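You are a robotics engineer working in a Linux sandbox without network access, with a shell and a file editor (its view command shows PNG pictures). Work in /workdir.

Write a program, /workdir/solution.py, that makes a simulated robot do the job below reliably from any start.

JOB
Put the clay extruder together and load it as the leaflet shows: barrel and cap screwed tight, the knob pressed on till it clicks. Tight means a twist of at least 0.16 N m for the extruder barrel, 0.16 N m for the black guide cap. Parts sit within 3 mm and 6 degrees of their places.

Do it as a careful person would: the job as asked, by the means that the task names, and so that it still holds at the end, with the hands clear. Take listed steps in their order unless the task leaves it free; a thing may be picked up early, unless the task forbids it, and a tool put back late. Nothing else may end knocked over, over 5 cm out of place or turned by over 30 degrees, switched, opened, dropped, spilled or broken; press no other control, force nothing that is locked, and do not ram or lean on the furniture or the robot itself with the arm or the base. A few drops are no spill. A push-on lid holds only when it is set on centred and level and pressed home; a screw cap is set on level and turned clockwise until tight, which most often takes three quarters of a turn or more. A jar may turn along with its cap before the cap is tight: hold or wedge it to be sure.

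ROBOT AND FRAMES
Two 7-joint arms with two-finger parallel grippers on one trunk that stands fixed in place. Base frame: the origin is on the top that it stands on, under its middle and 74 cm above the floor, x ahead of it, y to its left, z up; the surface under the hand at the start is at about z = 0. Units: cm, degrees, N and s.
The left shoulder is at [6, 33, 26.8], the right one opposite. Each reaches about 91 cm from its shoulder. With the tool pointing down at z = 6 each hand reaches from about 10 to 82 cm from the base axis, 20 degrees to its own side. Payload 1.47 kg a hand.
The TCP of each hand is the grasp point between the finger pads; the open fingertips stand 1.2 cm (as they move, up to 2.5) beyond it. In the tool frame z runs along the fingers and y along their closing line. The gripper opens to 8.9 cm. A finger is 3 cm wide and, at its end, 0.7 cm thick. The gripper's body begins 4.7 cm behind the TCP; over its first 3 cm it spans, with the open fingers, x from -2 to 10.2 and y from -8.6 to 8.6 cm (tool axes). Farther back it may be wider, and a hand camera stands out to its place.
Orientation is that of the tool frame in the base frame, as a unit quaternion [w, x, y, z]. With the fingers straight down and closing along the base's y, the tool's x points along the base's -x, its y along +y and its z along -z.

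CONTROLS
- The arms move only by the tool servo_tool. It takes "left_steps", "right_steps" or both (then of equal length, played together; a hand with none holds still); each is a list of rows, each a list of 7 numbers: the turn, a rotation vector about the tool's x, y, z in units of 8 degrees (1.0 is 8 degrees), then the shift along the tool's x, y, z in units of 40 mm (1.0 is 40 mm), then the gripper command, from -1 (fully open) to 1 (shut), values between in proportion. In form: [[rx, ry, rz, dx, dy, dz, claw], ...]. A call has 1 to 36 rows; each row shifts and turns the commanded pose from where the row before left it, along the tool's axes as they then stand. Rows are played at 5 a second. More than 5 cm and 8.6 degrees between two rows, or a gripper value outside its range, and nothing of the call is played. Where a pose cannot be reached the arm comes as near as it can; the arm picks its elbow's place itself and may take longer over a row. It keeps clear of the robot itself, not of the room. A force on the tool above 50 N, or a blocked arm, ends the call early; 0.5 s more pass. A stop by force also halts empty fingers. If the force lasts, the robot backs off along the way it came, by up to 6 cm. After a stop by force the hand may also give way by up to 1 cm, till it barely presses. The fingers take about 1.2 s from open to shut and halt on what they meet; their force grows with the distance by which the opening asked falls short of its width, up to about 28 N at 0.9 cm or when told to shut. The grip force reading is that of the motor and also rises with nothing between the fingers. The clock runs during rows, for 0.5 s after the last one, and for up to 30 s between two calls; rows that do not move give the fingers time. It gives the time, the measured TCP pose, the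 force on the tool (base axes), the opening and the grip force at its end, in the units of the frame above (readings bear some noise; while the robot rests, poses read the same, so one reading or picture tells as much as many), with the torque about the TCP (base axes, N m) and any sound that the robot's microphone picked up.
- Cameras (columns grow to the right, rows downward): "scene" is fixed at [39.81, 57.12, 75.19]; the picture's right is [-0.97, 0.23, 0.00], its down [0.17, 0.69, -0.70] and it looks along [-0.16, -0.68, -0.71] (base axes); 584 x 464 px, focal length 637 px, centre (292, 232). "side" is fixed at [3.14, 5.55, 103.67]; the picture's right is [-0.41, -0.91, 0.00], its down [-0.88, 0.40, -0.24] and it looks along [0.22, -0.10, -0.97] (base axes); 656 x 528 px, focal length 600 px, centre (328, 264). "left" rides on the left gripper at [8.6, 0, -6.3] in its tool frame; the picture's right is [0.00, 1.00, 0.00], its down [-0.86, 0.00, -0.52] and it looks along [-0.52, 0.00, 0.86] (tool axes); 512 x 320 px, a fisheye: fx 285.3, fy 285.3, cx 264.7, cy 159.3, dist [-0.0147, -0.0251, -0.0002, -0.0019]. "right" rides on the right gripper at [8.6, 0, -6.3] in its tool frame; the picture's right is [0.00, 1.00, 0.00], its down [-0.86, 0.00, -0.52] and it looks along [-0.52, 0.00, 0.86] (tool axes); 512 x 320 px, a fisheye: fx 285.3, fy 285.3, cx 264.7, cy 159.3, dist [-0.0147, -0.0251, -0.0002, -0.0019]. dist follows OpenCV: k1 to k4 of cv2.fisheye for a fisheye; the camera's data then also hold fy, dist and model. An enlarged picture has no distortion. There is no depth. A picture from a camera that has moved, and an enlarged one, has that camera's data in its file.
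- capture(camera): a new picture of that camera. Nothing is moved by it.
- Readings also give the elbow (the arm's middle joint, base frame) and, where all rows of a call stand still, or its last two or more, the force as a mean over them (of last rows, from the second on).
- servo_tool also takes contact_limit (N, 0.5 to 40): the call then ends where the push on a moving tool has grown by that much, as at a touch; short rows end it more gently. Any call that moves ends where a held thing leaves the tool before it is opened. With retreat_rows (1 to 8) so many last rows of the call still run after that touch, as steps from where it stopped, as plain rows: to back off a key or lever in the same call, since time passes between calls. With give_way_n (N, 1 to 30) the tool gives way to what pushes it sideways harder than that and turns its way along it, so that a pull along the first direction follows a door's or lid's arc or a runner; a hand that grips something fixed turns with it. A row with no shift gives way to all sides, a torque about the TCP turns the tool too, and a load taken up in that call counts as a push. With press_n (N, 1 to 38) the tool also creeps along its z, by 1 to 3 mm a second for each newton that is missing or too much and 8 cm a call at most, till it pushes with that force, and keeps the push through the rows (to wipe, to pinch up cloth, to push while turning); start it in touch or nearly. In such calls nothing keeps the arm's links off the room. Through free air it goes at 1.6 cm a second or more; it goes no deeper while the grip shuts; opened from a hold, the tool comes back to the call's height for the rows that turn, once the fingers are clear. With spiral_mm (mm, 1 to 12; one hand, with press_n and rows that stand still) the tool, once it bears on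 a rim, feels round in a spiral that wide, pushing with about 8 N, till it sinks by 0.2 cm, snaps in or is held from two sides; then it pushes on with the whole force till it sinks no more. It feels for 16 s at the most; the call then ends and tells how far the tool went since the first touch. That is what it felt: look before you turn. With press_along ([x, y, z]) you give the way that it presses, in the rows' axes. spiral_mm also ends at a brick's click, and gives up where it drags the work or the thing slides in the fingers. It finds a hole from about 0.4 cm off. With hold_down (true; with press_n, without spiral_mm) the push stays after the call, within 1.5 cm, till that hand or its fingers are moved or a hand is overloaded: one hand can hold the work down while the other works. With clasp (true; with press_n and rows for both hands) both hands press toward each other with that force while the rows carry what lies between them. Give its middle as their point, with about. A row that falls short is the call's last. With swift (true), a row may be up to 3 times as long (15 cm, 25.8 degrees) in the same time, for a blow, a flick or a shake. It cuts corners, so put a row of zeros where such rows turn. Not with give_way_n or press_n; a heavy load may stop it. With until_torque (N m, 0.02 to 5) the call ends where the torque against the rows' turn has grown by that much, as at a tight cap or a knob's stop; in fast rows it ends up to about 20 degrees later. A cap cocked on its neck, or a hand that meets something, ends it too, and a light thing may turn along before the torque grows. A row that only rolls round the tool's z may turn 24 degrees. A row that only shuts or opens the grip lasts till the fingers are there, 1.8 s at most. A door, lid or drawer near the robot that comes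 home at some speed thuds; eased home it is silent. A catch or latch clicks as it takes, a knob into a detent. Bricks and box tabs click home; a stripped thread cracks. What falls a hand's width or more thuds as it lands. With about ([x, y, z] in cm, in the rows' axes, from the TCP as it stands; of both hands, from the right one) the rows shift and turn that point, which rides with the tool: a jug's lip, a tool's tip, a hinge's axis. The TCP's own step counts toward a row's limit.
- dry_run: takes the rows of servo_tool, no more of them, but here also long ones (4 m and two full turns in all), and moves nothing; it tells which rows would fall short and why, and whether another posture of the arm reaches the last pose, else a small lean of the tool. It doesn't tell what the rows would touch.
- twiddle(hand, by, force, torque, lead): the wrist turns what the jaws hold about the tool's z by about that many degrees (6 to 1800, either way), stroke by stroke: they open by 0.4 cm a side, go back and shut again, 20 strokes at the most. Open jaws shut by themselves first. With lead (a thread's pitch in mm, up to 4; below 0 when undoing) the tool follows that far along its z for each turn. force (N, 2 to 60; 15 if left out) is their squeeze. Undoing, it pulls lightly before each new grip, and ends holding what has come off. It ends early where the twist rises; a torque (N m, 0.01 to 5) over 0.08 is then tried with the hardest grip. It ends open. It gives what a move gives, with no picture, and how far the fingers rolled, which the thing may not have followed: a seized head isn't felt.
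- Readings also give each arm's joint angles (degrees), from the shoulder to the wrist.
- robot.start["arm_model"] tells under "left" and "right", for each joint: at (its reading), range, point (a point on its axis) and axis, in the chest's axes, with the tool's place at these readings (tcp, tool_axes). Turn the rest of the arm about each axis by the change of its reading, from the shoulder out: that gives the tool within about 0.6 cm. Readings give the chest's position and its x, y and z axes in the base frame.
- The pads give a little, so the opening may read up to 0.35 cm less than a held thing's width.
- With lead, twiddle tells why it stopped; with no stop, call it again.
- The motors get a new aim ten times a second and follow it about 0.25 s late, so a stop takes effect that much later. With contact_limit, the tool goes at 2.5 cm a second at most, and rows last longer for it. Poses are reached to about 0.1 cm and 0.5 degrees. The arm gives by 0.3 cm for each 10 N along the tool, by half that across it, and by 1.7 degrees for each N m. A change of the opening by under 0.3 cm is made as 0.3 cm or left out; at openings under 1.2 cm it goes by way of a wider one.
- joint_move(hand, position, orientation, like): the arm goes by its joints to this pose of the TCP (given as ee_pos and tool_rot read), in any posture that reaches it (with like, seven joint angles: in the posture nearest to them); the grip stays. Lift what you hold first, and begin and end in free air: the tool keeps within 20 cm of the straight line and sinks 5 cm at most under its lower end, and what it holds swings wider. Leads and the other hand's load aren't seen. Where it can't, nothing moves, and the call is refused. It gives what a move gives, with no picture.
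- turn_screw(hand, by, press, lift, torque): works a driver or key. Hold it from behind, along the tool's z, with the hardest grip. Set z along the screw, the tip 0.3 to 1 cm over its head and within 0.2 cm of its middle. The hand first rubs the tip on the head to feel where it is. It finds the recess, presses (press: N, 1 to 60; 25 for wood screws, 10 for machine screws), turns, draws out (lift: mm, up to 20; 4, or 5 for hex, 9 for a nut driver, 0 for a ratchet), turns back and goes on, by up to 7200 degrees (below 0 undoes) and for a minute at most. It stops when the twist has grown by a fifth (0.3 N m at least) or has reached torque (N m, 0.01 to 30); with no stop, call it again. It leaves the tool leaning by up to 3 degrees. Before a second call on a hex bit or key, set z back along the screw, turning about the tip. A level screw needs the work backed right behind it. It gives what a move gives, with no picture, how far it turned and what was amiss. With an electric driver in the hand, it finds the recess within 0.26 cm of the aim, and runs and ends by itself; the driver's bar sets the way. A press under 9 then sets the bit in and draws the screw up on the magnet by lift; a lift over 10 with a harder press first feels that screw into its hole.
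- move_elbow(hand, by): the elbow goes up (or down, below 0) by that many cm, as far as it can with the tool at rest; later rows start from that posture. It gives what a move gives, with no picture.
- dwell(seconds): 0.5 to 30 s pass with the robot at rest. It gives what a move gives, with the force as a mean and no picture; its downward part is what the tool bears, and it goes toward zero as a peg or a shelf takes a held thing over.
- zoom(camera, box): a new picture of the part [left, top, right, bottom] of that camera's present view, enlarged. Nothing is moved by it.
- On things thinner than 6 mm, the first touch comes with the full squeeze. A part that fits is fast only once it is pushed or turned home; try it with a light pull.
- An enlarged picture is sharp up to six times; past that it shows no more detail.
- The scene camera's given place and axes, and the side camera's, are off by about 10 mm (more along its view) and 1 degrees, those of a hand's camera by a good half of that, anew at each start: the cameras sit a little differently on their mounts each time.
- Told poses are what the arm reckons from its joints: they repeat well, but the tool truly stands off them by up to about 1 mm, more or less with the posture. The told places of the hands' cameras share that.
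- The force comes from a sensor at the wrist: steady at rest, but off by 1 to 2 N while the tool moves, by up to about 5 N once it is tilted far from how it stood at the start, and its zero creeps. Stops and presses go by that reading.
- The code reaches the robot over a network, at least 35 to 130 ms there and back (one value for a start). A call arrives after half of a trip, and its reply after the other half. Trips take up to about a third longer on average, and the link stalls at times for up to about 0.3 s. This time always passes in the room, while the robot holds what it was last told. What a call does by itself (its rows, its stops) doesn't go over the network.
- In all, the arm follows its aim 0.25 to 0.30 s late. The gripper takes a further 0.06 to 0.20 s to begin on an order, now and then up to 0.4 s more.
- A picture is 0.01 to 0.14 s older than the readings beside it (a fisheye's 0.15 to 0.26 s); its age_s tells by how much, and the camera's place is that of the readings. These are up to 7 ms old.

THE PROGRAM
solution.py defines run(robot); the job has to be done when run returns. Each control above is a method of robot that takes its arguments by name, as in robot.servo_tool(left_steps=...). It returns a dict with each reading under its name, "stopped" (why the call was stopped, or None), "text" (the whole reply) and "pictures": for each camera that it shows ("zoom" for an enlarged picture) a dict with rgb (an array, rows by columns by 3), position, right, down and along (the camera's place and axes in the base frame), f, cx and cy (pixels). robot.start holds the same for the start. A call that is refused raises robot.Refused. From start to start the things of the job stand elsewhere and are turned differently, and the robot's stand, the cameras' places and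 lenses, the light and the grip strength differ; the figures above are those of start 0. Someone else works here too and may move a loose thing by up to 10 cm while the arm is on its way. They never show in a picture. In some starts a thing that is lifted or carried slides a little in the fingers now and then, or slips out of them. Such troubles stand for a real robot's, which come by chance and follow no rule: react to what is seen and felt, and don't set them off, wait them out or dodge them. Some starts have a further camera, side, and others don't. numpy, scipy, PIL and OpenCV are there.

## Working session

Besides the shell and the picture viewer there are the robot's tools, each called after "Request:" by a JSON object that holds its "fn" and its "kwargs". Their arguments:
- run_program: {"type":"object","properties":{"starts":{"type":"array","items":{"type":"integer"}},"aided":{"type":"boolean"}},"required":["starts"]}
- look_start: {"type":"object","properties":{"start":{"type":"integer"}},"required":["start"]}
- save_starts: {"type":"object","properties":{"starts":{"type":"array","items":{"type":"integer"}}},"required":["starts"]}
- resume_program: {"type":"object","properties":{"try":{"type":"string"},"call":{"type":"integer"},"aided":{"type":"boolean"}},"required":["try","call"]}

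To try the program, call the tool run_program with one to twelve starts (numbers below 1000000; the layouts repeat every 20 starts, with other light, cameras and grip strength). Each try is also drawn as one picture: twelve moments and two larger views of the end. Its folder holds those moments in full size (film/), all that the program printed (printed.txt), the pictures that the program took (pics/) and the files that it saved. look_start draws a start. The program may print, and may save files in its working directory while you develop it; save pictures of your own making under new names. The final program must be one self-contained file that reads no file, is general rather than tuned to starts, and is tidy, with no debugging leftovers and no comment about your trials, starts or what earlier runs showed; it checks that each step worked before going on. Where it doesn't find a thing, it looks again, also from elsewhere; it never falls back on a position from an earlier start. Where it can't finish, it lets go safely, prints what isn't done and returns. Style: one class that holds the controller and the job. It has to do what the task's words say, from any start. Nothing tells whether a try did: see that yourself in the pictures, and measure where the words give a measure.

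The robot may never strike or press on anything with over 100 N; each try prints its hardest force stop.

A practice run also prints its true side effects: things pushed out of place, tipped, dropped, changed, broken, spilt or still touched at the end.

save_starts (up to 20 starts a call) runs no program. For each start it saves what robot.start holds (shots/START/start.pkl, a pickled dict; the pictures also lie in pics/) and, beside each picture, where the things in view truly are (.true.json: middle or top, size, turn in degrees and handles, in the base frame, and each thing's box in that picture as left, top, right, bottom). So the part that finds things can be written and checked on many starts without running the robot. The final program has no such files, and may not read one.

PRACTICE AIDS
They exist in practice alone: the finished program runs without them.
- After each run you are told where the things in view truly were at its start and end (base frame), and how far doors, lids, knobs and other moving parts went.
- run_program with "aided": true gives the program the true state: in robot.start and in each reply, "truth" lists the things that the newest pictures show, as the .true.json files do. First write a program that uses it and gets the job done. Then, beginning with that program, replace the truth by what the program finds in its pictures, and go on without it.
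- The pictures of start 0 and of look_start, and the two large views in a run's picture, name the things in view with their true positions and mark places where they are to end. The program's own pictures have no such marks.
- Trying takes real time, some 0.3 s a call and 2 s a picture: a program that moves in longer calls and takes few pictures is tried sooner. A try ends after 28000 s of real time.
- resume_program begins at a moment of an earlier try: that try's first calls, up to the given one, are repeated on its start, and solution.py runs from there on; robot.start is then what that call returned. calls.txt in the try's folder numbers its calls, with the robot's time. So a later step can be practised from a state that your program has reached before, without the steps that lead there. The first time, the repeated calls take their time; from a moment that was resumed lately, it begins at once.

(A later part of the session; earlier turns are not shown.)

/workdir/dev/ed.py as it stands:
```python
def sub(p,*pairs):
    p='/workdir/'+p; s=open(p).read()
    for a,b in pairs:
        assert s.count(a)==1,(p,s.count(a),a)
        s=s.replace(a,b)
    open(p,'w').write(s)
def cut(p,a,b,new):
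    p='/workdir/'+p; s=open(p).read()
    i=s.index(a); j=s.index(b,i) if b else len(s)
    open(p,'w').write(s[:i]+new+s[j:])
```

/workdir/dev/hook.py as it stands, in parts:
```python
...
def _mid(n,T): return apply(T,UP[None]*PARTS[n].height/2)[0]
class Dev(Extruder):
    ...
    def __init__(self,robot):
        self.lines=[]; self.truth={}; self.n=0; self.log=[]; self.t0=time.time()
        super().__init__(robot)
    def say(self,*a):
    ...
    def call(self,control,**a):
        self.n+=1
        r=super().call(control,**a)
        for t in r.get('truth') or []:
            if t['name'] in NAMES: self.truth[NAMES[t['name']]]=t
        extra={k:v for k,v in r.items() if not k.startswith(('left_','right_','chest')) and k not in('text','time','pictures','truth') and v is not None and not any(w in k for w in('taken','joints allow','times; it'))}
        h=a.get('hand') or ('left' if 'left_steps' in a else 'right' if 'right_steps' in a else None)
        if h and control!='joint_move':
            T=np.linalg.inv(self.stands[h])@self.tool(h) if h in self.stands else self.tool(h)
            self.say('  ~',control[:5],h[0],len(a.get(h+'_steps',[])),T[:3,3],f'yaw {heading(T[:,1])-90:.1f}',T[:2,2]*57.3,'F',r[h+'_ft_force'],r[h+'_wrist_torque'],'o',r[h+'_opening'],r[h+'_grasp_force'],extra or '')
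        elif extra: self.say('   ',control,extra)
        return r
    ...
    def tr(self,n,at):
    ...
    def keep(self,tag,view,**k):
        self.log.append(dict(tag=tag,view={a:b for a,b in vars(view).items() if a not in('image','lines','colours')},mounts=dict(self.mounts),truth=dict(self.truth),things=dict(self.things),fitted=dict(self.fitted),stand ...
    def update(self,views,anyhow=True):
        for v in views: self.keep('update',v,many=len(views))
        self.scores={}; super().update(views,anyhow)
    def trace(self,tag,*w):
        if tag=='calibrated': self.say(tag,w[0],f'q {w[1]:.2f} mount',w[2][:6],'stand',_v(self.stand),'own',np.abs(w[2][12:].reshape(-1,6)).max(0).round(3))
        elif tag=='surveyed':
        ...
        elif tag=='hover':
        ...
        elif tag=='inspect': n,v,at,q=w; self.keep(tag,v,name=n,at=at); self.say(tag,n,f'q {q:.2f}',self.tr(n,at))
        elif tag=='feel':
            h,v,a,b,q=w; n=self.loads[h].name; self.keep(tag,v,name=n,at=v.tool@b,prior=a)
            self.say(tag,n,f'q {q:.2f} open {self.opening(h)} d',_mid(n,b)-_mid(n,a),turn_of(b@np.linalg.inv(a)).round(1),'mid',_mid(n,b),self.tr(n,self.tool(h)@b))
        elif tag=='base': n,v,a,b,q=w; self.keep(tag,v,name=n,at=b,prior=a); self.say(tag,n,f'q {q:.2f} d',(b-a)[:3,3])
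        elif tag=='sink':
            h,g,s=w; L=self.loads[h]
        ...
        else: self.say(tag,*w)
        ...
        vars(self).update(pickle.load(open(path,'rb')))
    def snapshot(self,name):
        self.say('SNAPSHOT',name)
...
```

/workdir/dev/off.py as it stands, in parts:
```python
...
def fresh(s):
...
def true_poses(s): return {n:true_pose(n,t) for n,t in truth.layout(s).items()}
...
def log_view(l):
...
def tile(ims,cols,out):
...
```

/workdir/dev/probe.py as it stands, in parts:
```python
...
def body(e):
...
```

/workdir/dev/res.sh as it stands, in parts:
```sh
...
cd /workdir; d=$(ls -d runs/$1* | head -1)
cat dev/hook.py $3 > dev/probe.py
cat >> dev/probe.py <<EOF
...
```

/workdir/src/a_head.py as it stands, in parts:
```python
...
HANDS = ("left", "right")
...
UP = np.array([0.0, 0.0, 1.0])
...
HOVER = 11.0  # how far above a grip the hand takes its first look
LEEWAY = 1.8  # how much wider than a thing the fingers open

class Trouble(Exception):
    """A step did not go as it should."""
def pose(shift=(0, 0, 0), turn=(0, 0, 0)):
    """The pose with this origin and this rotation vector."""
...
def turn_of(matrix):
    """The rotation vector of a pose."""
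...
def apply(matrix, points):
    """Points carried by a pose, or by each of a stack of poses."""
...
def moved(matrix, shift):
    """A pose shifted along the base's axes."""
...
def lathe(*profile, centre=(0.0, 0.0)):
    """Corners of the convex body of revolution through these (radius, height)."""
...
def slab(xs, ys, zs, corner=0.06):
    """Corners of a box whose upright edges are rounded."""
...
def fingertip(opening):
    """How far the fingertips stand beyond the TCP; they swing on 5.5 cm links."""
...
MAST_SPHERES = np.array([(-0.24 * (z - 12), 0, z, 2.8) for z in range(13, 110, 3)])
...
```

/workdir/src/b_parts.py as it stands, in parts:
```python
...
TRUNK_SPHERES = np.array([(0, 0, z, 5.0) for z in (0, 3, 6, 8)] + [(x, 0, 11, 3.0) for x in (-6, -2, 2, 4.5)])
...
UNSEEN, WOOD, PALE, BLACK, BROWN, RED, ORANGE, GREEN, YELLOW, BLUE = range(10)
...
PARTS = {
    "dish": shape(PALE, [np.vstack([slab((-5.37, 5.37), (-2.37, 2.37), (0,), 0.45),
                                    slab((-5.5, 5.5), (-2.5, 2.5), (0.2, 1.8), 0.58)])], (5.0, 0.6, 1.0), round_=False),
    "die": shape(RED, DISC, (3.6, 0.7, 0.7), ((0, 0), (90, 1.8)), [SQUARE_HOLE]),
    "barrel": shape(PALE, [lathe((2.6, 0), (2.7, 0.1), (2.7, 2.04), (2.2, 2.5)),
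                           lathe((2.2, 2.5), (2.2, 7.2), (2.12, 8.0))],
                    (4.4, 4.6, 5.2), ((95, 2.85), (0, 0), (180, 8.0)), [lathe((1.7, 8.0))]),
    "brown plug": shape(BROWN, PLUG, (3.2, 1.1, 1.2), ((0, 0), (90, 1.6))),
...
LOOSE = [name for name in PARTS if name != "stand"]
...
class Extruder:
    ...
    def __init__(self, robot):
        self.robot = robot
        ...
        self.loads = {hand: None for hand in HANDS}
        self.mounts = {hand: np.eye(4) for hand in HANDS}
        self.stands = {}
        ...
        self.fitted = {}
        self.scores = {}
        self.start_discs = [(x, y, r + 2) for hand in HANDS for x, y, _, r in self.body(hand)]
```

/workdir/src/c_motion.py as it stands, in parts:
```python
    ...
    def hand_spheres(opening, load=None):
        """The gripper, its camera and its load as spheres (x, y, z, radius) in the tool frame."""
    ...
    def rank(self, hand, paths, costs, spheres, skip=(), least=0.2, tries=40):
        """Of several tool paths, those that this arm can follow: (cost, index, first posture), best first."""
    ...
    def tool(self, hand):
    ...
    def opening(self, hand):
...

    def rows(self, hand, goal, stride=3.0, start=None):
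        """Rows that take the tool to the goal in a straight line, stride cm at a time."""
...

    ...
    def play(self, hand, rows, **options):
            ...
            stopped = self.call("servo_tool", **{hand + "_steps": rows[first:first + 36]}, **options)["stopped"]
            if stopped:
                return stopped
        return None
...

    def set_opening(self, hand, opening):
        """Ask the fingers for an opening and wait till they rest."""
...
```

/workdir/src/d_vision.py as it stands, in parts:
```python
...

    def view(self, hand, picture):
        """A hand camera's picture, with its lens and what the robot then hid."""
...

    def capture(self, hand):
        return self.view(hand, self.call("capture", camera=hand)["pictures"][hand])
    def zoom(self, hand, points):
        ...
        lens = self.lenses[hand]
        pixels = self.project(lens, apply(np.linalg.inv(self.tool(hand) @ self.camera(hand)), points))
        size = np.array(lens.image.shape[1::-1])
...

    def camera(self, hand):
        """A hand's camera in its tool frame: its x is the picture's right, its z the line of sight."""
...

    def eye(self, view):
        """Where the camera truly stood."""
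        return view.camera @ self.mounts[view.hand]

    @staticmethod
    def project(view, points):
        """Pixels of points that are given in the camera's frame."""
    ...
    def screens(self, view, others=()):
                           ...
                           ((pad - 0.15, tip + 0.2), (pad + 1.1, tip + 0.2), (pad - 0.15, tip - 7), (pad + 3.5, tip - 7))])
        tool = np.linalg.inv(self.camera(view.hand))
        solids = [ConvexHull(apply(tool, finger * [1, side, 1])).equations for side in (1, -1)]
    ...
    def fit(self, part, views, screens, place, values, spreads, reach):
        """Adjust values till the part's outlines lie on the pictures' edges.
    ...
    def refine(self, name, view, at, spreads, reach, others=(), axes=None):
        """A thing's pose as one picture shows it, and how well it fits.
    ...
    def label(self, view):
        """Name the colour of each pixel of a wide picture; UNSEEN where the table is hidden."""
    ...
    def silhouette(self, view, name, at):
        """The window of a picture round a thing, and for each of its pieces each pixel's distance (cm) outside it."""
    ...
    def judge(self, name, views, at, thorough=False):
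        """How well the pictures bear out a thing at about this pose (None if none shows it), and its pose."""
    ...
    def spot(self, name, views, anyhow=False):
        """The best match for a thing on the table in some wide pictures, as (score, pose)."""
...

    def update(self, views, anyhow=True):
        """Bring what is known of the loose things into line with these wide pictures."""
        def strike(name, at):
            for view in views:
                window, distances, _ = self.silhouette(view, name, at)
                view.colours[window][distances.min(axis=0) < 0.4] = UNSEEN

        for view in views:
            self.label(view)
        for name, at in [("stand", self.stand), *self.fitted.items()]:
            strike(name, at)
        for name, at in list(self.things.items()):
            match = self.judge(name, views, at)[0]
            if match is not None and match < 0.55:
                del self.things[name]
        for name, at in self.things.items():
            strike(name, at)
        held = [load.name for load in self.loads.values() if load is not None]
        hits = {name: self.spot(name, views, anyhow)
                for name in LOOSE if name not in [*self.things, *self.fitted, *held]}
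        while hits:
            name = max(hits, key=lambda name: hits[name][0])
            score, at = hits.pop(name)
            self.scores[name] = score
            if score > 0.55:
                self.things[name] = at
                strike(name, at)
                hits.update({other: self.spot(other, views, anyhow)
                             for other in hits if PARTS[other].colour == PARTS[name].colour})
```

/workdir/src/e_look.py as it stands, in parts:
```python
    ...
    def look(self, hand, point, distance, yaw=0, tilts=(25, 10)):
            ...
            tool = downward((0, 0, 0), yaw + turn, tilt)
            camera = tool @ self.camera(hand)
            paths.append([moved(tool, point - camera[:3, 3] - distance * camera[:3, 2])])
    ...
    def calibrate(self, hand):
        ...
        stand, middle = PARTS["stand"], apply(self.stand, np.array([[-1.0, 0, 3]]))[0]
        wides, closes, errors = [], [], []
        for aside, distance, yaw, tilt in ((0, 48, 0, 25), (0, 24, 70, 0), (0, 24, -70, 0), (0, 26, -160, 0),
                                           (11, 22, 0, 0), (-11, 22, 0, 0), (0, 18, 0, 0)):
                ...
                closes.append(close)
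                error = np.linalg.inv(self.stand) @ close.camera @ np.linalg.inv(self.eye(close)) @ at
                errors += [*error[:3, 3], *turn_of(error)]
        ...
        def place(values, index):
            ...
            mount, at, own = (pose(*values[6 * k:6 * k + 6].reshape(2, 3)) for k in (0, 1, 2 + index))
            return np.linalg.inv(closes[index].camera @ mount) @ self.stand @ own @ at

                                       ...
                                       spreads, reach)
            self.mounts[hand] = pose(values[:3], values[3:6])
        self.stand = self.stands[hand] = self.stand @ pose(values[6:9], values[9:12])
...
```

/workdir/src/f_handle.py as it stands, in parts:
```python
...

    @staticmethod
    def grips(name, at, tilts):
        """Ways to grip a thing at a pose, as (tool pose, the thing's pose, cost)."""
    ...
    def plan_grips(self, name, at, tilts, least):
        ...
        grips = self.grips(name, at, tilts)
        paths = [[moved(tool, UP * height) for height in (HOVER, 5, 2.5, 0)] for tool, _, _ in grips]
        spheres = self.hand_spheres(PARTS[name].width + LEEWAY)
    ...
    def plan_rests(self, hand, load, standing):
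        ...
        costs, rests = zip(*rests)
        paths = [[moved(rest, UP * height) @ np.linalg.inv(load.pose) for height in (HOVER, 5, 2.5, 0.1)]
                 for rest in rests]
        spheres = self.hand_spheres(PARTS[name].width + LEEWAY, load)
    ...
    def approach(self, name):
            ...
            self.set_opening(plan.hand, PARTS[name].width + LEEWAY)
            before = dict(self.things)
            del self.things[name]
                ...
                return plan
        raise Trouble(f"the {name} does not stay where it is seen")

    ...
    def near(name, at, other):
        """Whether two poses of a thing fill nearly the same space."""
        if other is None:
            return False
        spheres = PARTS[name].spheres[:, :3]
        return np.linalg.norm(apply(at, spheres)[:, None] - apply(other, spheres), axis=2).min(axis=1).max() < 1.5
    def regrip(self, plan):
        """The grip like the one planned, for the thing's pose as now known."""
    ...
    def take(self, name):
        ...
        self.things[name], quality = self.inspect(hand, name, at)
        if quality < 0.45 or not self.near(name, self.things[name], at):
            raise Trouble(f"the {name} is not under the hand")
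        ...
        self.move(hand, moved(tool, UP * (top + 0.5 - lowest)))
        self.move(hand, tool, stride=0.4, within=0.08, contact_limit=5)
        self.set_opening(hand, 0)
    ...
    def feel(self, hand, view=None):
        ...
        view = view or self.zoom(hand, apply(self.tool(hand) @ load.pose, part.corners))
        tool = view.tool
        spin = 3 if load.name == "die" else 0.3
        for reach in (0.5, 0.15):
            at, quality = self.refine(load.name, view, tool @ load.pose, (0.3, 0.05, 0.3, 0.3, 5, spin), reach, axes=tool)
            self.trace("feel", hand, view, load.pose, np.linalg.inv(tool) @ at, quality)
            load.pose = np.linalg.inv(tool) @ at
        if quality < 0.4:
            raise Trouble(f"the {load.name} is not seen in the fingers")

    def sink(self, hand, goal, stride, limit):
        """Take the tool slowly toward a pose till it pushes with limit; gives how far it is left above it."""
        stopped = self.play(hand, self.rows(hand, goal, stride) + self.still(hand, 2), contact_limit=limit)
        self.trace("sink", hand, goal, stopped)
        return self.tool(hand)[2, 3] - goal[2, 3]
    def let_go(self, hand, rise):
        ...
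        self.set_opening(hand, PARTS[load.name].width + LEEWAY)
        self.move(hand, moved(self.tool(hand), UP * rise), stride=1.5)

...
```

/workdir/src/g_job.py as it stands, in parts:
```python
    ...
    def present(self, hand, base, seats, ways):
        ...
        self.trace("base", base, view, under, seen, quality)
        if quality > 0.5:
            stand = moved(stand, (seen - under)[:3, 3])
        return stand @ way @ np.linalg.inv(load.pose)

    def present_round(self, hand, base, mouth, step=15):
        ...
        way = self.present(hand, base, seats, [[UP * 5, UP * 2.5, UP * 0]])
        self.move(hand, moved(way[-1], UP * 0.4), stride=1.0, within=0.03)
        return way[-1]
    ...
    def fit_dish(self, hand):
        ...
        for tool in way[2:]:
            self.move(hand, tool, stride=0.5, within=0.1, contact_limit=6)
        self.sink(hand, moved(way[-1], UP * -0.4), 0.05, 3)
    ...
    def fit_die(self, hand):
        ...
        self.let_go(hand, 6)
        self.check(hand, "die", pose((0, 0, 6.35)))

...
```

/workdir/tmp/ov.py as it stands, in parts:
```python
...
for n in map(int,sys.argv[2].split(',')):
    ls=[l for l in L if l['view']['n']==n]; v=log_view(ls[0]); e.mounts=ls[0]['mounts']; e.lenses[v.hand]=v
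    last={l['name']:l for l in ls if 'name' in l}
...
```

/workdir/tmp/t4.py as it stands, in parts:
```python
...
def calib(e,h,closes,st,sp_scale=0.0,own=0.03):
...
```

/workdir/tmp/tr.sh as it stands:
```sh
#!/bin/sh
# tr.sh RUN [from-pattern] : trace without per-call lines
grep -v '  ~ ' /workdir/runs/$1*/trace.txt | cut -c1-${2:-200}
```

```bash
cd /workdir && ls runs | tail -2; cut -c1-420 runs/015*/trace.txt | sed 's/ F \[.*//'
```

```text
014_start24
015_start24
[130 209s] ['4.08 times; it has an f, cx and cy of its own', 'pictures', 'stopped', 'text', 'truth']
[131 212s]   ~ servo r 9 [ 0.02 -0.02 13.99] yaw -0.1 [-0.11 -0.34]
[132 213s]   ~ servo r 3 [ 0.01 -0.   13.97] yaw -0.1 [-0.11 -0.34]
[133 214s]   ~ servo r 3 [ 0.01 -0.   13.97] yaw -0.1 [-0.11 -0.34]
[134 215s]   ~ servo r 3 [ 0.01 -0.   13.97] yaw -0.1 [-0.11 -0.34]
[135 216s]   ~ servo r 3 [ 0.01 -0.   13.97] yaw -0.1 [-0.11 -0.34]
[136 218s]   ~ servo r 3 [-0.09  0.01 13.96] yaw -0.1 [-0.11 -0.34]
[137 219s]   ~ servo r 3 [-0.09 -0.   13.96] yaw -0.1 [-0.11 -0.34]
[138 220s]   ~ servo r 3 [-0.09 -0.   13.96] yaw -0.1 [-0.11 -0.34]
[139 221s]   ~ servo r 3 [-0.09 -0.   13.96] yaw -0.1 [-0.11 -0.34]
[140 222s]   ~ servo r 3 [-0.09  0.01 13.96] yaw -0.1 [-0.11 -0.34]
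[141 224s]   ~ servo r 3 [-0.09 -0.   13.96] yaw -0.1 [-0.11 -0.34]
[142 225s]   ~ servo r 3 [ 0.03 -0.   13.95] yaw -0.1 [-0.11 -0.34]
[143 226s]   ~ servo r 3 [ 0.03 -0.   13.95] yaw -0.1 [-0.11 -0.34]
[144 227s]   ~ servo r 3 [ 0.03 -0.   13.95] yaw -0.1 [-0.11 -0.34]
[145 228s]   ~ servo r 3 [ 0.03 -0.   13.95] yaw -0.1 [-0.11 -0.34]
[146 230s]   ~ servo r 3 [ 0.03  0.1  14.04] yaw -0.1 [-0.11 -0.34]
[147 231s]   ~ servo r 3 [ 0.03  0.1  14.04] yaw -0.1 [-0.11 -0.34]
[148 232s]   ~ servo r 3 [ 0.03  0.1  14.04] yaw -0.1 [-0.11 -0.34]
[149 233s]   ~ servo r 3 [ 0.03  0.1  14.04] yaw -0.1 [-0.11 -0.34]
[150 234s]   ~ servo r 3 [ 0.03  0.1  14.04] yaw -0.1 [-0.11 -0.34]
[151 236s]   ~ servo r 3 [ 0.03  0.1  14.04] yaw -0.1 [-0.11 -0.34]
[152 237s]   ~ servo r 3 [ 0.01  0.02 14.02] yaw -0.1 [-0.11 -0.34]
[153 238s]   ~ servo r 3 [ 0.01  0.02 14.02] yaw -0.1 [-0.11 -0.34]
[153 238s] down
[154 240s]   ~ servo r 7 [-0.01 -0.   13.46] yaw -0.1 [-0.11 -0.34]
[155 242s]   ~ servo r 7 [ 0.02 -0.04 13.03] yaw -0.1 [-0.11 -0.34]
[156 244s]   ~ servo r 7 [ 0.04 -0.03 12.53] yaw -0.1 [-0.11 -0.34]
[157 246s]   ~ servo r 7 [ 0.06  0.01 11.97] yaw -0.1 [-0.11 -0.34]
[158 248s] SNAPSHOT end
[158 248s] real 15s
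```

```bash
cd /workdir && cat > tmp/t6.py <<'E'
import sys; sys.path.insert(0,'dev'); sys.path.insert(0,'tmp')
from off import *
from t4 import calib
for s in (24,21):
    L=pickle.load(open(f'runs/013_start{s}/log.pkl','rb')); e=fresh(s); T=true_poses(s)
    for h in HANDS:
      for mode in ('cam','tool'):
        C=[log_view(l) for l in L if l['tag']=='cal' and l['view']['hand']==h]; P=[l for l in L if l['tag']=='part' and l['view']['hand']==h and l['name']!='die']
        PV=[log_view(l) for l in P]
        K=np.linalg.inv(C[4].tool)@C[4].camera
        if mode=='cam':
            D=np.array([v.camera[:3,3]-(v.tool@pose((8.6,0,-6.3)))[:3,3] for v in C+PV]); print(h,'offset',D.mean(0),D.std(0).round(3))
        if mode=='tool':
            for v in C+PV: v.camera=v.tool@K
        e.lenses[h]=C[0]
        v,q,st=calib(e,h,C,L[-1]['stand'],0)
        R=[]
        for c in C:
            at=st
            for r in (0.2,0.1): at,qq=e.refine('stand',c,at,(1,1,0,0,0,0),r)
            R.append((at-st)[:2,3])
        out=[]
        for l,vw in zip(P,PV):
            n=l['name']; at=T[n]
            for r in (0.4,0.15): at,qq=e.refine(n,vw,at,(2,2,2,0,0,0),r)
            out.append(str((at-T[n])[:3,3]))
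        print(s,h,mode,f'q {q:.2f} rms {np.sqrt(np.mean(np.square(R))):.3f}',v[:6],(st-T['stand'])[:3,3],*out)
E
python3 tmp/t6.py
```

```text
left offset [-0.01 -0.07  0.06] [0.02 0.02 0.01]
24 left cam q 0.45 rms 0.026 [-0.42  0.13 -1.03  0.45  0.48  0.13] [-0.03 -0.25 -0.  ] [-0.03 -0.26  0.04] [-0.03 -0.25  0.07]
24 left tool q 0.43 rms 0.028 [-0.38  0.15 -1.04  0.4   0.6   0.23] [-0.01 -0.14 -0.  ] [-0.03 -0.17  0.04] [-0.01 -0.16  0.07]
right offset [ 0.15  0.01 -0.16] [0.01 0.02 0.01]
24 right cam q 0.51 rms 0.009 [-0.    0.1  -0.26  0.32  0.23  0.21] [ 0.11 -0.   -0.01] [ 0.13 -0.01  0.04] [ 0.14 -0.02  0.04]
24 right tool q 0.49 rms 0.014 [ 0.04 -0.02 -0.36  0.26  0.2   0.3 ] [-0.01  0.02 -0.01] [-0.01  0.01  0.05] [-0.03  0.04  0.06]
left offset [-0.05 -0.03  0.05] [0.02 0.02 0.01]
21 left cam q 0.46 rms 0.016 [-0.1   0.63 -0.98  0.08 -0.06  0.06] [-0.09 -0.03 -0.01] [-0.08 -0.04  0.05] [-0.07 -0.06  0.07]
21 left tool q 0.46 rms 0.015 [-0.04  0.7  -0.98  0.19 -0.09  0.06] [-0.04  0.02 -0.02] [-0.04  0.01  0.07] [-0.05  0.01  0.09]
right offset [ 0.07 -0.08 -0.13] [0.02 0.02 0.02]
21 right cam q 0.45 rms 0.015 [ 0.12 -0.12  0.94  0.65  0.12 -0.34] [ 0.11 -0.06 -0.01] [ 0.11 -0.08  0.1 ] [ 0.07 -0.13 -0.  ] [ 0.11 -0.08  0.07]
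21 right tool q 0.45 rms 0.013 [ 0.29 -0.31  0.9   0.32 -0.01 -0.23] [0.02 0.04 0.01] [-0.01  0.06  0.07] [-0.    0.    0.03] [-0.    0.07  0.09]
```

```bash
cd /workdir && python3 - <<'E'
import sys; sys.path.insert(0,'dev')
from ed import *
cut('src/d_vision.py','    def view(self','    def capture','''    def read_mount(self, hand):
        """A hand's camera in its tool frame: its x is the picture's right, its z the line of sight."""
        picture = self.robot.start["pictures"][hand]
        axes = Rotation.from_matrix(np.c_[picture["right"], picture["down"], picture["along"]])
        return np.linalg.inv(self.tool(hand)) @ pose(picture["position"], axes.as_rotvec(degrees=True))

    def view(self, hand, picture):
        """A hand camera's picture, with its lens and what the robot then hid."""
        bodies = [TRUNK_SPHERES, MAST_SPHERES] + [self.body(side) for side in HANDS]
        bodies += [[(*arm.foot, 6.4) for arm in self.arms.values()]]
        return SimpleNamespace(hand=hand, tool=self.tool(hand), opening=self.opening(hand), bodies=np.vstack(bodies),
                               image=cv2.GaussianBlur(picture["rgb"].astype(np.float32), (0, 0), 0.8),
                               focal=np.array([picture["f"], picture.get("fy", picture["f"])]),
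                               centre=np.array([picture["cx"], picture["cy"]]) - 0.5,
                               dist=picture["dist"] if picture.get("model") == "fisheye" else None)

''')
cut('src/d_vision.py','    def camera(self','    @staticmethod\n    def project','''    def eye(self, view):
        """Where the camera stood."""
        return view.tool @ self.mounts[view.hand]

''')
sub('src/d_vision.py',("self.tool(hand) @ self.camera(hand)","self.tool(hand) @ self.mounts[hand]"),("self.camera(view.hand)","self.mounts[view.hand]"))
sub('src/e_look.py',("tool @ self.camera(hand)","tool @ self.mounts[hand]"),
("        wides, closes, errors = [], [], []\n","        wides, closes, errors, told = [], [], [], self.mounts[hand]\n"),
("error = np.linalg.inv(self.stand) @ close.camera @ np.linalg.inv(self.eye(close)) @ at","error = np.linalg.inv(self.stand) @ at"),
("closes[index].camera @ mount","closes[index].tool @ told @ mount"),
("self.mounts[hand] = pose(values[:3], values[3:6])","self.mounts[hand] = told @ pose(values[:3], values[3:6])"))
sub('src/b_parts.py',("self.mounts = {hand: np.eye(4) for hand in HANDS}","self.aims = {hand: self.tool(hand) for hand in HANDS}\n        self.mounts = {hand: self.read_mount(hand) for hand in HANDS}"))
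sub('src/f_handle.py',("        tool = view.tool\n",""),("view, tool @ load.pose, (0.3, 0.05, 0.3, 0.3, 5, spin), reach, axes=tool)","view, view.tool @ load.pose, (0.3, 0.05, 0.3, 0.3, 5, spin), reach, axes=view.tool)"),
("np.linalg.inv(tool) @ at, quality)\n            load.pose = np.linalg.inv(tool) @ at","np.linalg.inv(view.tool) @ at, quality)\n            load.pose = np.linalg.inv(view.tool) @ at"))
E
cat > tmp/t7.py <<'E'
# fit mark sizes on logged zooms
import sys; sys.path.insert(0,'dev')
from off import *
e=fresh(24); L=[l for l in pickle.load(open('runs/014_start24/log.pkl','rb')) if l['tag']!='update']
def get(n):
    l=[l for l in L if l['view']['n']==n and l['tag']!='base'][-1]; v=log_view(l); e.mounts[v.hand]=np.linalg.inv(v.tool)@v.camera@l['mounts'][v.hand]; return l,v
def profile(v,at,pts,dirs,span):
    out=[]
    for t in span:
        p=e.project(v,apply(np.linalg.inv(e.eye(v))@at,pts+t*dirs)); out.append(cv2.remap(v.image,p[None].astype(np.float32),None,1)[0].mean())
    return np.array(out)
l,v=get(85); at=l['at']; sp=np.arange(-0.6,0.2,0.04)
print(sp)
for nm,pts,d in (('near',[(-5.5,y,1.8) for y in np.linspace(-1.5,1.5,20)],(-1,0,0)),('far',[(5.5,y,1.8) for y in np.linspace(-1.5,1.5,20)],(1,0,0)),('l',[(x,2.5,1.8) for x in np.linspace(-4,0,20)],(0,1,0)),('r',[(x,-2.5,1.8) for x in np.linspace(-4,0,20)],(0,-1,0))):
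    print(nm,profile(v,at,np.array(pts),np.array(d),sp).round().astype(int))
l,v=get(146); at=l['at']; print(apply(np.linalg.inv(at),e.eye(v)[None,:3,3]))
for a in (0,60,90,120,180,240,270,300):
    A=np.radians(a+np.linspace(-8,8,12)); d=np.c_[np.cos(A),np.sin(A),0*A]
    print(a,profile(v,at,d*2.7,d,sp).round().astype(int))
E
python3 tmp/t7.py
cat > tmp/t8.py <<'E'
import sys; sys.path.insert(0,'dev')
from off import *
L=[l for l in pickle.load(open('runs/014_start24/log.pkl','rb')) if l['tag']=='update' and l['many']==1]
for a,b in zip(L,L[1:]):
    print(a['view']['n'],[(n,b['things'][n][:3,3].round(1),b['things'][n][2,2].round(1)) if n in b['things'] else (n,'gone') for n in LOOSE if (n in a['things'])!=(n in b['things']) or n in a['things'] and not np.allclose(a['things'][n],b['things'][n])])
E
python3 tmp/t8.py; ls runs/014_start24/pics | grep -v zoom | grep png | tail -7
```

```text
[-0.6  -0.56 -0.52 -0.48 -0.44 -0.4  -0.36 -0.32 -0.28 -0.24 -0.2  -0.16 -0.12 -0.08 -0.04  0.    0.04  0.08  0.12  0.16]
near [157 157 156 155 155 154 153 153 154 168 174 172 164 153 146 138 131 127 126 124]
far [126 127 128 128 129 131 132 133 135 141 151 166 184 202 216 225 225 210 181 153]
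l [198 194 190 187 188 192 195 195 198 204 211 208 193 177 159 123  79  72  72  73]
r [126 129 130 130 132 135 138 140 142 146 158 176 198 215 216 206 163 134 134 136]
[[-12.07  -0.    -4.68]]
0 [142 148 151 153 153 153 153 153 153 153 152 146 137 121 106  97  92  90  90  88]
60 [ 82  94 114 124 124 122 121 121 119 115 104  95  91  90  90  90  89  88  88  86]
90 [75 70 68 83 95 95 94 90 87 86 86 86 86 86 87 85 83 83 82 82]
120 [ 86  85  82  78  77  88  97  96  95  95  94  93  92  99 105 103  98  94  87  82]
180 [ 69  68  73  91 108 111 111 111 111 112 113 119 125 128 128 127 127 127 126 126]
240 [ 63  62  62  60  57  53  64  92 105 106 105 104 104 104 106 115 121 121 122 119]
270 [ 54  52  49  44  46  76  88  86  86  93 102 104 104 104 103 104 105 105 105 105]
300 [ 63  64  72  87  99 100 100 100  99  98  98  97  98  98  99  99  99  99  99 101]
83 [('die', 'gone'), ('cap', 'gone')]
115 [('barrel', 'gone'), ('cap', array([ 23. , -23.7,   0. ]), np.float64(1.0))]
118 [('barrel', array([32.6, 14.6,  2.8]), np.float64(-0.1))]
121 [('barrel', 'gone')]
141 []
092_right.png
101_left.png
139_right.png
142_right.png
145_right.png
168_right.png
171_right.png
```

```bash
cd /workdir && python3 - <<'E'
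import sys; sys.path.insert(0,'dev')
from ed import *
sub('src/b_parts.py',("(0.2, 1.8), 0.58)])], (5.0, 0.6, 1.0), round_=False),","(0.2, 1.8), 0.58)])], (5.0, 0.6, 1.0),\n                  marks=[slab((-5.23, 5.23), (-2.25, 2.25), (1.8,), 0.35)], round_=False),"),
("[lathe((1.7, 8.0))]","[lathe((1.7, 8.0)), lathe((2.24, 0))]"))
cut('src/c_motion.py','    def rows(self','    def set_opening','''    def rows(self, hand, goal, stride):
        """Rows that take the tool to the goal in a straight line, stride cm at a time."""
        start = self.aims[hand]
        twist, shift = turn_of(np.linalg.inv(start) @ goal), goal[:3, 3] - start[:3, 3]
        count = int(max(np.linalg.norm(shift) / stride, np.linalg.norm(twist) / 6)) + 1
        axes = [(start @ pose(turn=twist * row / count))[:3, :3] for row in range(count)]
        return [[*(twist / count / 8).tolist(), *(shift @ turned / count / 4).tolist(), self.claws[hand]]
                for turned in axes]

    def still(self, hand, count):
        return [[0.0] * 6 + [self.claws[hand]]] * count

    def play(self, hand, rows, **options):
        """Play rows; tells why they were stopped, if they were."""
        for first in range(0, len(rows), 36):
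            stopped = self.call("servo_tool", **{hand + "_steps": rows[first:first + 36]}, **options)["stopped"]
            if stopped:
                return stopped
        return None

    def head_for(self, hand, goal, stride, **options):
        """Take the tool straight toward a pose; tells why it was stopped, if it was."""
        way = (goal - self.aims[hand])[:3, 3]
        stopped = self.play(hand, self.rows(hand, goal, stride) + self.still(hand, 1), **options)
        short = way * ((goal - self.tool(hand))[:3, 3] @ way) / (way @ way + 1e-9)
        self.aims[hand] = moved(goal, -short) if stopped else goal
        if self.distance(self.tool(hand), self.aims[hand]) > 0.3:
            self.aims[hand] = self.tool(hand)
        return stopped

    @staticmethod
    def distance(one, other):
        """How far two poses are apart, a degree counting as a millimetre."""
        miss = np.linalg.inv(one) @ other
        return max(np.linalg.norm(miss[:3, 3]), 0.1 * np.linalg.norm(turn_of(miss)))

    def move(self, hand, goal, stride=3.0, **options):
        """Take the tool straight to a pose through free air."""
        for _ in range(3):
            stopped = self.head_for(hand, goal, stride, **options)
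            if stopped:
                raise Trouble(f"the {hand} hand was {stopped}")
            if self.distance(self.tool(hand), goal) < 0.16:
                return
            self.aims[hand] = self.tool(hand)
        if self.distance(self.tool(hand), goal) > 0.4:
            raise Trouble(f"the {hand} hand falls short")

''')
sub('src/c_motion.py',('''                if stopped:
                    raise Trouble(f"the {hand} arm was stopped''','''                self.aims[hand] = self.tool(hand) if stopped else tool
                if stopped:
                    raise Trouble(f"the {hand} arm was stopped'''))
cut('src/d_vision.py','    def update(self',None,'''    def update(self, views, anyhow=True):
        """Bring what is known of the loose things into line with these wide pictures."""
        def strike(name, at):
            for view in views:
                window, distances, _ = self.silhouette(view, name, at)
                view.colours[window][distances.min(axis=0) < 0.4] = UNSEEN

        def find(name):
            score, at = self.spot(name, views, anyhow)
            if at is not None and name in self.things:  # it takes a good match near by to overrule what is known
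                score -= 0.12 + (np.linalg.norm((at - self.things[name])[:3, 3]) > 16)
            return score, at

        for view in views:
            self.label(view)
        for name, at in [("stand", self.stand), *self.fitted.items()]:
            strike(name, at)
        settled = [*self.fitted, *(load.name for load in self.loads.values() if load is not None)]
        for name, at in self.things.items():
            if (self.judge(name, views, at)[0] or 0) > 0.5:
                settled.append(name)
        for name in set(settled) & set(self.things):
            strike(name, self.things[name])
        hits = {name: find(name) for name in LOOSE if name not in settled}
        while hits:
            name = max(hits, key=lambda name: hits[name][0])
            score, at = hits.pop(name)
            self.trace("spotted", name, score, at)
            if score > 0.55:
                self.things[name] = at
                strike(name, at)
                hits.update({other: find(other) for other in hits if PARTS[other].colour == PARTS[name].colour})
''')
cut('src/f_handle.py','            before = dict(self.things)','        raise Trouble(f"the {name} does not stay','''            before = self.things.pop(name)
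            self.update([self.capture(plan.hand)])
            self.trace("hover", name, plan)
            if name in self.things and self.near(name, self.things[name], before):
                path = [moved(self.regrip(plan)[0], UP * height) for height in DESCENT]
                if self.rank(plan.hand, [path], [0], self.hand_spheres(self.opening(plan.hand)), [name], least=0.1):
                    return plan
''')
sub('src/f_handle.py',("for height in (HOVER, 5, 2.5, 0)] for tool","for height in DESCENT] for tool"),
("[[moved(rest, UP * height) @ np.linalg.inv(load.pose) for height in (HOVER, 5, 2.5, 0.1)]\n                 for rest in rests]","[[moved(rest, UP * (height + 0.1)) @ np.linalg.inv(load.pose) for height in DESCENT] for rest in rests]"),
('''        if other is None:
            return False
''',''),("if quality < 0.45 or","if quality < 0.3 or"),("stride=0.4, within=0.08, contact_limit=5","stride=0.4, contact_limit=5"),
('''        stopped = self.play(hand, self.rows(hand, goal, stride) + self.still(hand, 2), contact_limit=limit)
''','''        stopped = self.head_for(hand, goal, stride, contact_limit=limit)
'''),("moved(self.tool(hand), UP * rise)","moved(self.aims[hand], UP * rise)"))
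cut('src/f_handle.py','        spin = 3 if load.name','    def sink','''        spin = 3 if load.name == "die" else 0.3
        fits = []
        for slid, reach in ((0.05, 0.1), (0.4, 0.5)):
            spreads = (slid, 0.03, slid, 0.3, 15 * slid, spin)
            at, quality = self.refine(load.name, view, view.tool @ load.pose, spreads, reach, axes=view.tool)
            fits.append((quality - slid / 4, np.linalg.inv(view.tool) @ at))
        self.trace("feel", hand, view, load.pose, fits)
        quality, load.pose = max(fits, key=lambda fit: fit[0])
        if quality < 0.3:
            raise Trouble(f"the {load.name} is not seen in the fingers")

''')
sub('src/a_head.py',("LEEWAY =","DESCENT = (HOVER, 5, 2.5, 0)\nLEEWAY ="))
sub('src/g_job.py',("stride=1.0, within=0.03","stride=1.0"),("stride=0.5, within=0.1, ","stride=0.5, "),("        if quality > 0.5:\n            stand = moved(stand, (seen - under)[:3, 3])\n",""),
("pose((0, 0, 6.35))","pose((0, 0, 6.33))"))
cut('dev/hook.py',"        elif tag=='feel':","        elif tag=='base'","""        elif tag=='spotted':
            n,sc,at=w; self.scores[n]=sc
            if sc>0.55 and n in self.things: self.say('MOVED',n,f'{sc:.2f}',self.things[n][:3,3],'->',at[:3,3],self.tr(n,at))
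        elif tag=='feel':
            h,v,a,fits=w; n=self.loads[h].name; q,b=max(fits,key=lambda f:f[0]); self.keep(tag,v,name=n,at=v.tool@b,prior=a)
            self.say(tag,n,f'q {fits[0][0]:.2f} {fits[1][0]:.2f} open {self.opening(h)} d',_mid(n,b)-_mid(n,a),turn_of(b@np.linalg.inv(a)).round(1),'mid',_mid(n,b),self.tr(n,self.tool(h)@b))
""")
sub('dev/hook.py',("self.truth={}; self.n=0;","self.truth={}; self.scores={}; self.n=0;"),("self.say('  ~',control[:5],h[0],len(a.get(h+'_steps',[])),T[:3,3],","self.say('  ~',control[:5],h[0],len(a.get(h+'_steps',[])),T[:3,3],"),
("r[h+'_grasp_force'],extra or '')","r[h+'_grasp_force'],{k:str(v)[:200] for k,v in extra.items() if not k.startswith('stopped in')} or '')"),
("""    def snapshot(self,name):""","""    def head_for(self,hand,goal,stride,**o):
        r=super().head_for(hand,goal,stride,**o)
        if not r: self.lines[-1]+=f" miss {(self.tool(hand)-goal)[:3,3]}"
        return r
    def snapshot(self,name):"""))
sub('src/b_parts.py',("        self.scores = {}\n",""))
sub('tmp/ov.py',("e.mounts=ls[0]['mounts']; e.lenses[v.hand]=v","e.mounts=ls[0]['mounts']"))
E
./build.sh dev/hook.py
```

```text
(no output)
```

Request:
{"fn": "run_program", "kwargs": {"starts": [24], "aided": true}}

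```text
start 24: the program ran to its end; ended at 165 s after 99 calls; force stops 0; side effects: ext dish is still touched; picture: runs/016_start24/film.png
truly, at the start (base frame, cm): catch dish middle [48.3, 29.0, 0.9], turned 101.0 degrees; red die middle [16.1, 10.4, 0.7], turned -37.0 degrees; brown clay plug middle [44.2, 2.0, 1.2], turned -145.0 degrees; white clay plug middle [43.4, -24.3, 1.2], turned -82.0 degrees; plunger middle [43.3, -5.4, 3.4], turned 16.0 degrees; extruder barrel middle [34.8, 16.4, 2.5], turned -118.0 degrees; black guide cap middle [22.9, -23.6, 0.8], turned 52.0 degrees; orange palm knob middle [44.4, -17.8, 1.1], turned 94.0 degrees; clay extruder leaflet middle [58.1, -6.7, 13.3], turned -90.0 degrees; green die middle [26.5, 16.0, 0.7], turned -90.0 degrees; yellow die middle [27.5, 30.0, 0.7], turned -90.0 degrees
truly, at the end (base frame, cm): catch dish middle [24.2, 0.8, 1.7], turned -90.0 degrees; red die middle [16.1, 10.4, 0.7], turned -37.0 degrees; brown clay plug middle [44.2, 2.0, 1.2], turned -145.0 degrees; white clay plug middle [43.4, -24.3, 1.2], turned -82.0 degrees; plunger middle [43.3, -5.4, 3.4], turned 16.0 degrees; extruder barrel middle [34.8, 16.4, 2.5], turned -118.0 degrees; black guide cap middle [22.9, -23.6, 0.8], turned 52.0 degrees; orange palm knob middle [44.4, -17.8, 1.1], turned 94.0 degrees; green die middle [26.5, 16.0, 0.7], turned -90.0 degrees; yellow die middle [27.5, 30.0, 0.7], turned -90.0 degrees; clay extruder leaflet middle [58.1, -6.7, 13.3], turned -90.0 degrees
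   self.move(hand, tool, stride=0.5, contact_limit=6)
    ~~~~~~~~~^^^^^^^^^^^^^^^^^^^^^^^^^^^^^^^^^^^^^^^^^
  File "solution.py", line 512, in move
    raise Trouble(f"the {hand} hand was {stopped}")
<run_path>.Trouble: the left hand was stopped in row 4 (left hand): the force on the tool changed by as much as was asked; the commanded pose now lies on the row's line, as far along as the tool got
```

```bash
cd /workdir && tmp/tr.sh 016 190; grep -o "miss .*" runs/016*/trace.txt | tr '\n' ' ' | sed 's/miss//g'
```

```text
[38 48s] calibrated left q 0.44 mount [-0.34  0.17 -1.01  0.52  0.51  0.15] stand [32.51  0.87 -0.  ] [0.  0.  0.2] own [0.01 0.01 0.01 0.   0.   0.  ]
[72 94s] calibrated right q 0.48 mount [ 0.02 -0.11 -0.38  0.09  0.3   0.23] stand [32.49  1.03 -0.  ] [ 0.  0. -0.] own [0.02 0.01 0.01 0.   0.   0.  ]
[76 100s] surveyed leaflet [49.   -7.33  0.  ] [0.  0.  1.5] dis 0.79/0.6 die 0.85/0.2 bar 0.78/0.1 bro 0.88/0.2 whi 0.92/0.1 plu 0.84/0.1 cap 0.92/0.0 kno 0.90/0.1 gre 0.88/0.1 yel 0.89/0.1
[76 100s] SNAPSHOT dish
[83 138s] hover dish left cost 3.9 yaw -167 tilt -0 score 0.87 err [ 0.01 -0.01  0.  ] true z 0.9 tilt 0 yaw 101.0 vs 12
[85 144s] inspect dish q 0.63 err [-0.03  0.09  0.01] true z 0.9 tilt 0 yaw 101.0 vs -168
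[90 151s] feel dish q 0.15 0.32 open 4.99 d [ 0.02  0.   -0.37] [-0.  -2.8  0.1] mid [-3.55  0.    1.62] err [ 0.05 -0.04  0.38] true z 11.9 tilt 0 yaw 102.0 vs -169
[90 151s] SNAPSHOT dish_held
[94 156s] feel dish q 0.35 0.48 open 4.99 d [ 0.08  0.   -0.04] [0.  0.3 0. ] mid [-3.47  0.01  1.58] err [-0.02 -0.04  0.41] true z 9.8 tilt 3 yaw -90.0 vs 0
[94 156s] base stand q 0.00 d [0. 0. 0.]
[99 165s] Traceback (most recent call last):
  File "solution.py", line 1359, in run
    try: e.assemble(); e.snapshot('end')
         ~~~~~~~~~~^^
  File "solution.py", line 1279, in assemble
    self.fit_dish(self.fetch("dish"))
    ~~~~~~~~~~~~~^^^^^^^^^^^^^^^^^^^^
  File "solution.py", line 1261, in fit_dish
    self.move(hand, tool, stride=0.5, contact_limit=6)
    ~~~~~~~~~^^^^^^^^^^^^^^^^^^^^^^^^^^^^^^^^^^^^^^^^^
  File "solution.py", line 512, in move
    raise Trouble(f"the {hand} hand was {stopped}")
<run_path>.Trouble: the left hand was stopped in row 4 (left hand): the force on the tool changed by as much as was asked; the commanded pose now lies on the row's line, as far along as the 

[99 165s] real 99s
 [-0.03  0.    0.06]  [-0.05  0.01 -0.02]  [-0.02 -0.03  0.01]  [ 0.04 -0.   -0.02]  [-0.03  0.01  0.  ]  [ 0.04 -0.04  0.03]  [ 0.08  0.01 -0.01]  [0.09 0.   0.01]  [ 0.11 -0.01  0.27]  [ 0.07 -0.05  0.08] 
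```

```bash
cd /workdir && python3 tmp/ov.py 016 85,90,94; grep "^\[9[5-9] " runs/016*/trace.txt | grep "~" | cut -c1-150
```

```text
[95 160s]   ~ servo l 17 [-12.67  -0.     4.41] yaw -0.1 [-2.63 -0.11] F [0.2, 0.0, 0.1] [-0.03, 0.03, -0.01] o 4.99 23.5  miss [ 0.08  0.01 -0.01]
[96 161s]   ~ servo l 2 [-12.66  -0.01   4.43] yaw -0.1 [-2.63 -0.22] F [0.2, 0.0, 0.1] [-0.03, 0.03, -0.01] o 4.99 23.8  miss [0.09 0.   0.01]
[97 162s]   ~ servo l 3 [-12.64  -0.02   3.84] yaw 0.2 [-1.83 -0.23] F [-0.2, 2.4, 4.5] [0.02, -0.45, 0.12] o 4.99 24.1  miss [ 0.11 -0.01  0.27]
[98 164s]   ~ servo l 2 [-12.68  -0.06   3.65] yaw 0.4 [-2.29  0.11] F [1.2, 1.9, 5.7] [0.09, -0.49, 0.11] o 4.99 23.5  miss [ 0.07 -0.05  0.08]
[99 165s]   ~ servo l 16 [-11.77  -0.04   3.61] yaw 0.3 [-2.41  0.11] F [-0.1, 0.7, 2.7] [-0.03, -0.09, 0.02] o 4.99 23.1 {'stopped': "stopped in row 
```

View /workdir/tmp/g.png

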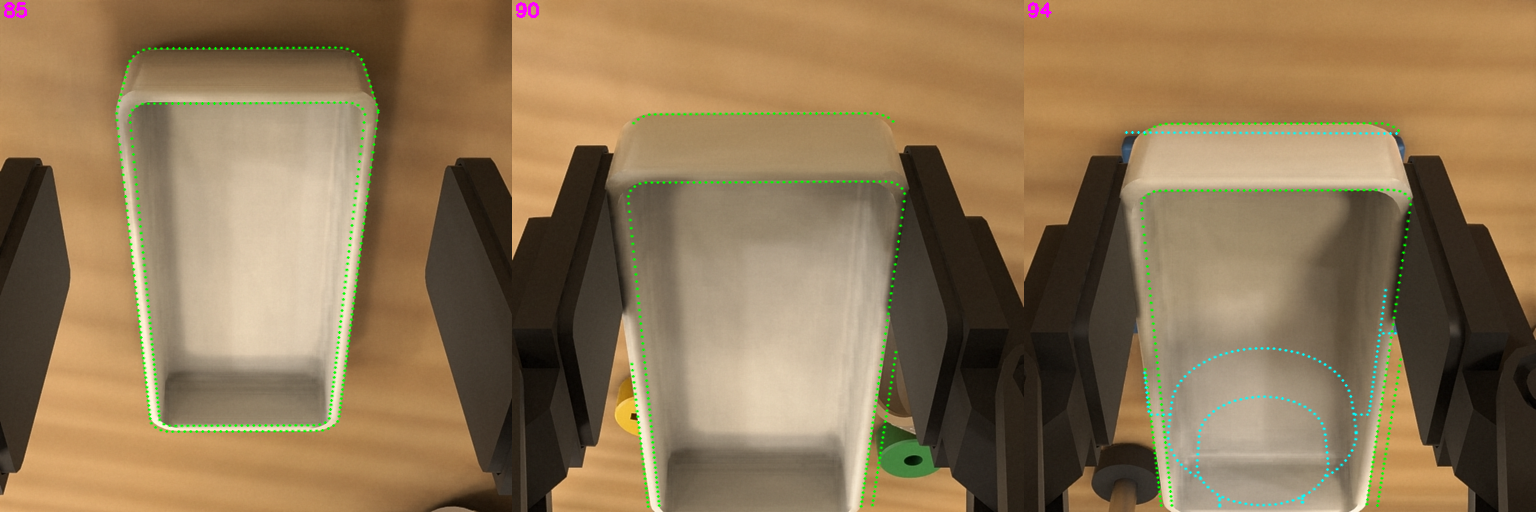

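```bash
cd /workdir && cat > tmp/t9.py <<'E'
import sys; sys.path.insert(0,'dev')
from off import *
e=fresh(24); L=[l for l in pickle.load(open('runs/016_start24/log.pkl','rb'))]
ims=[]
for n in (85,90,94):
    l=[l for l in L if l['view']['n']==n][0]; v=log_view(l); e.mounts=l['mounts']; M=np.linalg.inv(e.mounts[v.hand])
    # rectify onto the plane x=1.5 of the tool
    ys=np.arange(-5,5,0.02); zs=np.arange(3.2,-0.8,-0.02); Y,Z=np.meshgrid(ys,zs)
    px=e.project(v,apply(M,np.c_[np.full(Y.size,1.5),Y.ravel(),Z.ravel()])).reshape(*Y.shape,2).astype(np.float32)
    im=cv2.remap(v.rgb[...,::-1],px,None,1); im=cv2.resize(np.clip(im*1.6,0,255).astype(np.uint8),None,fx=2,fy=2)
    for y in (-v.opening/2,0,v.opening/2): cv2.line(im,(int((y+5)*100),0),(int((y+5)*100),400),(0,255,0),1)
    z=int((3.2-fingertip(v.opening))*100); cv2.line(im,(0,z),(1000,z),(0,255,0),1); ims.append(im)
tile(ims,1,'tmp/g.png')
E
python3 tmp/t9.py
```

```text
(no output)
```

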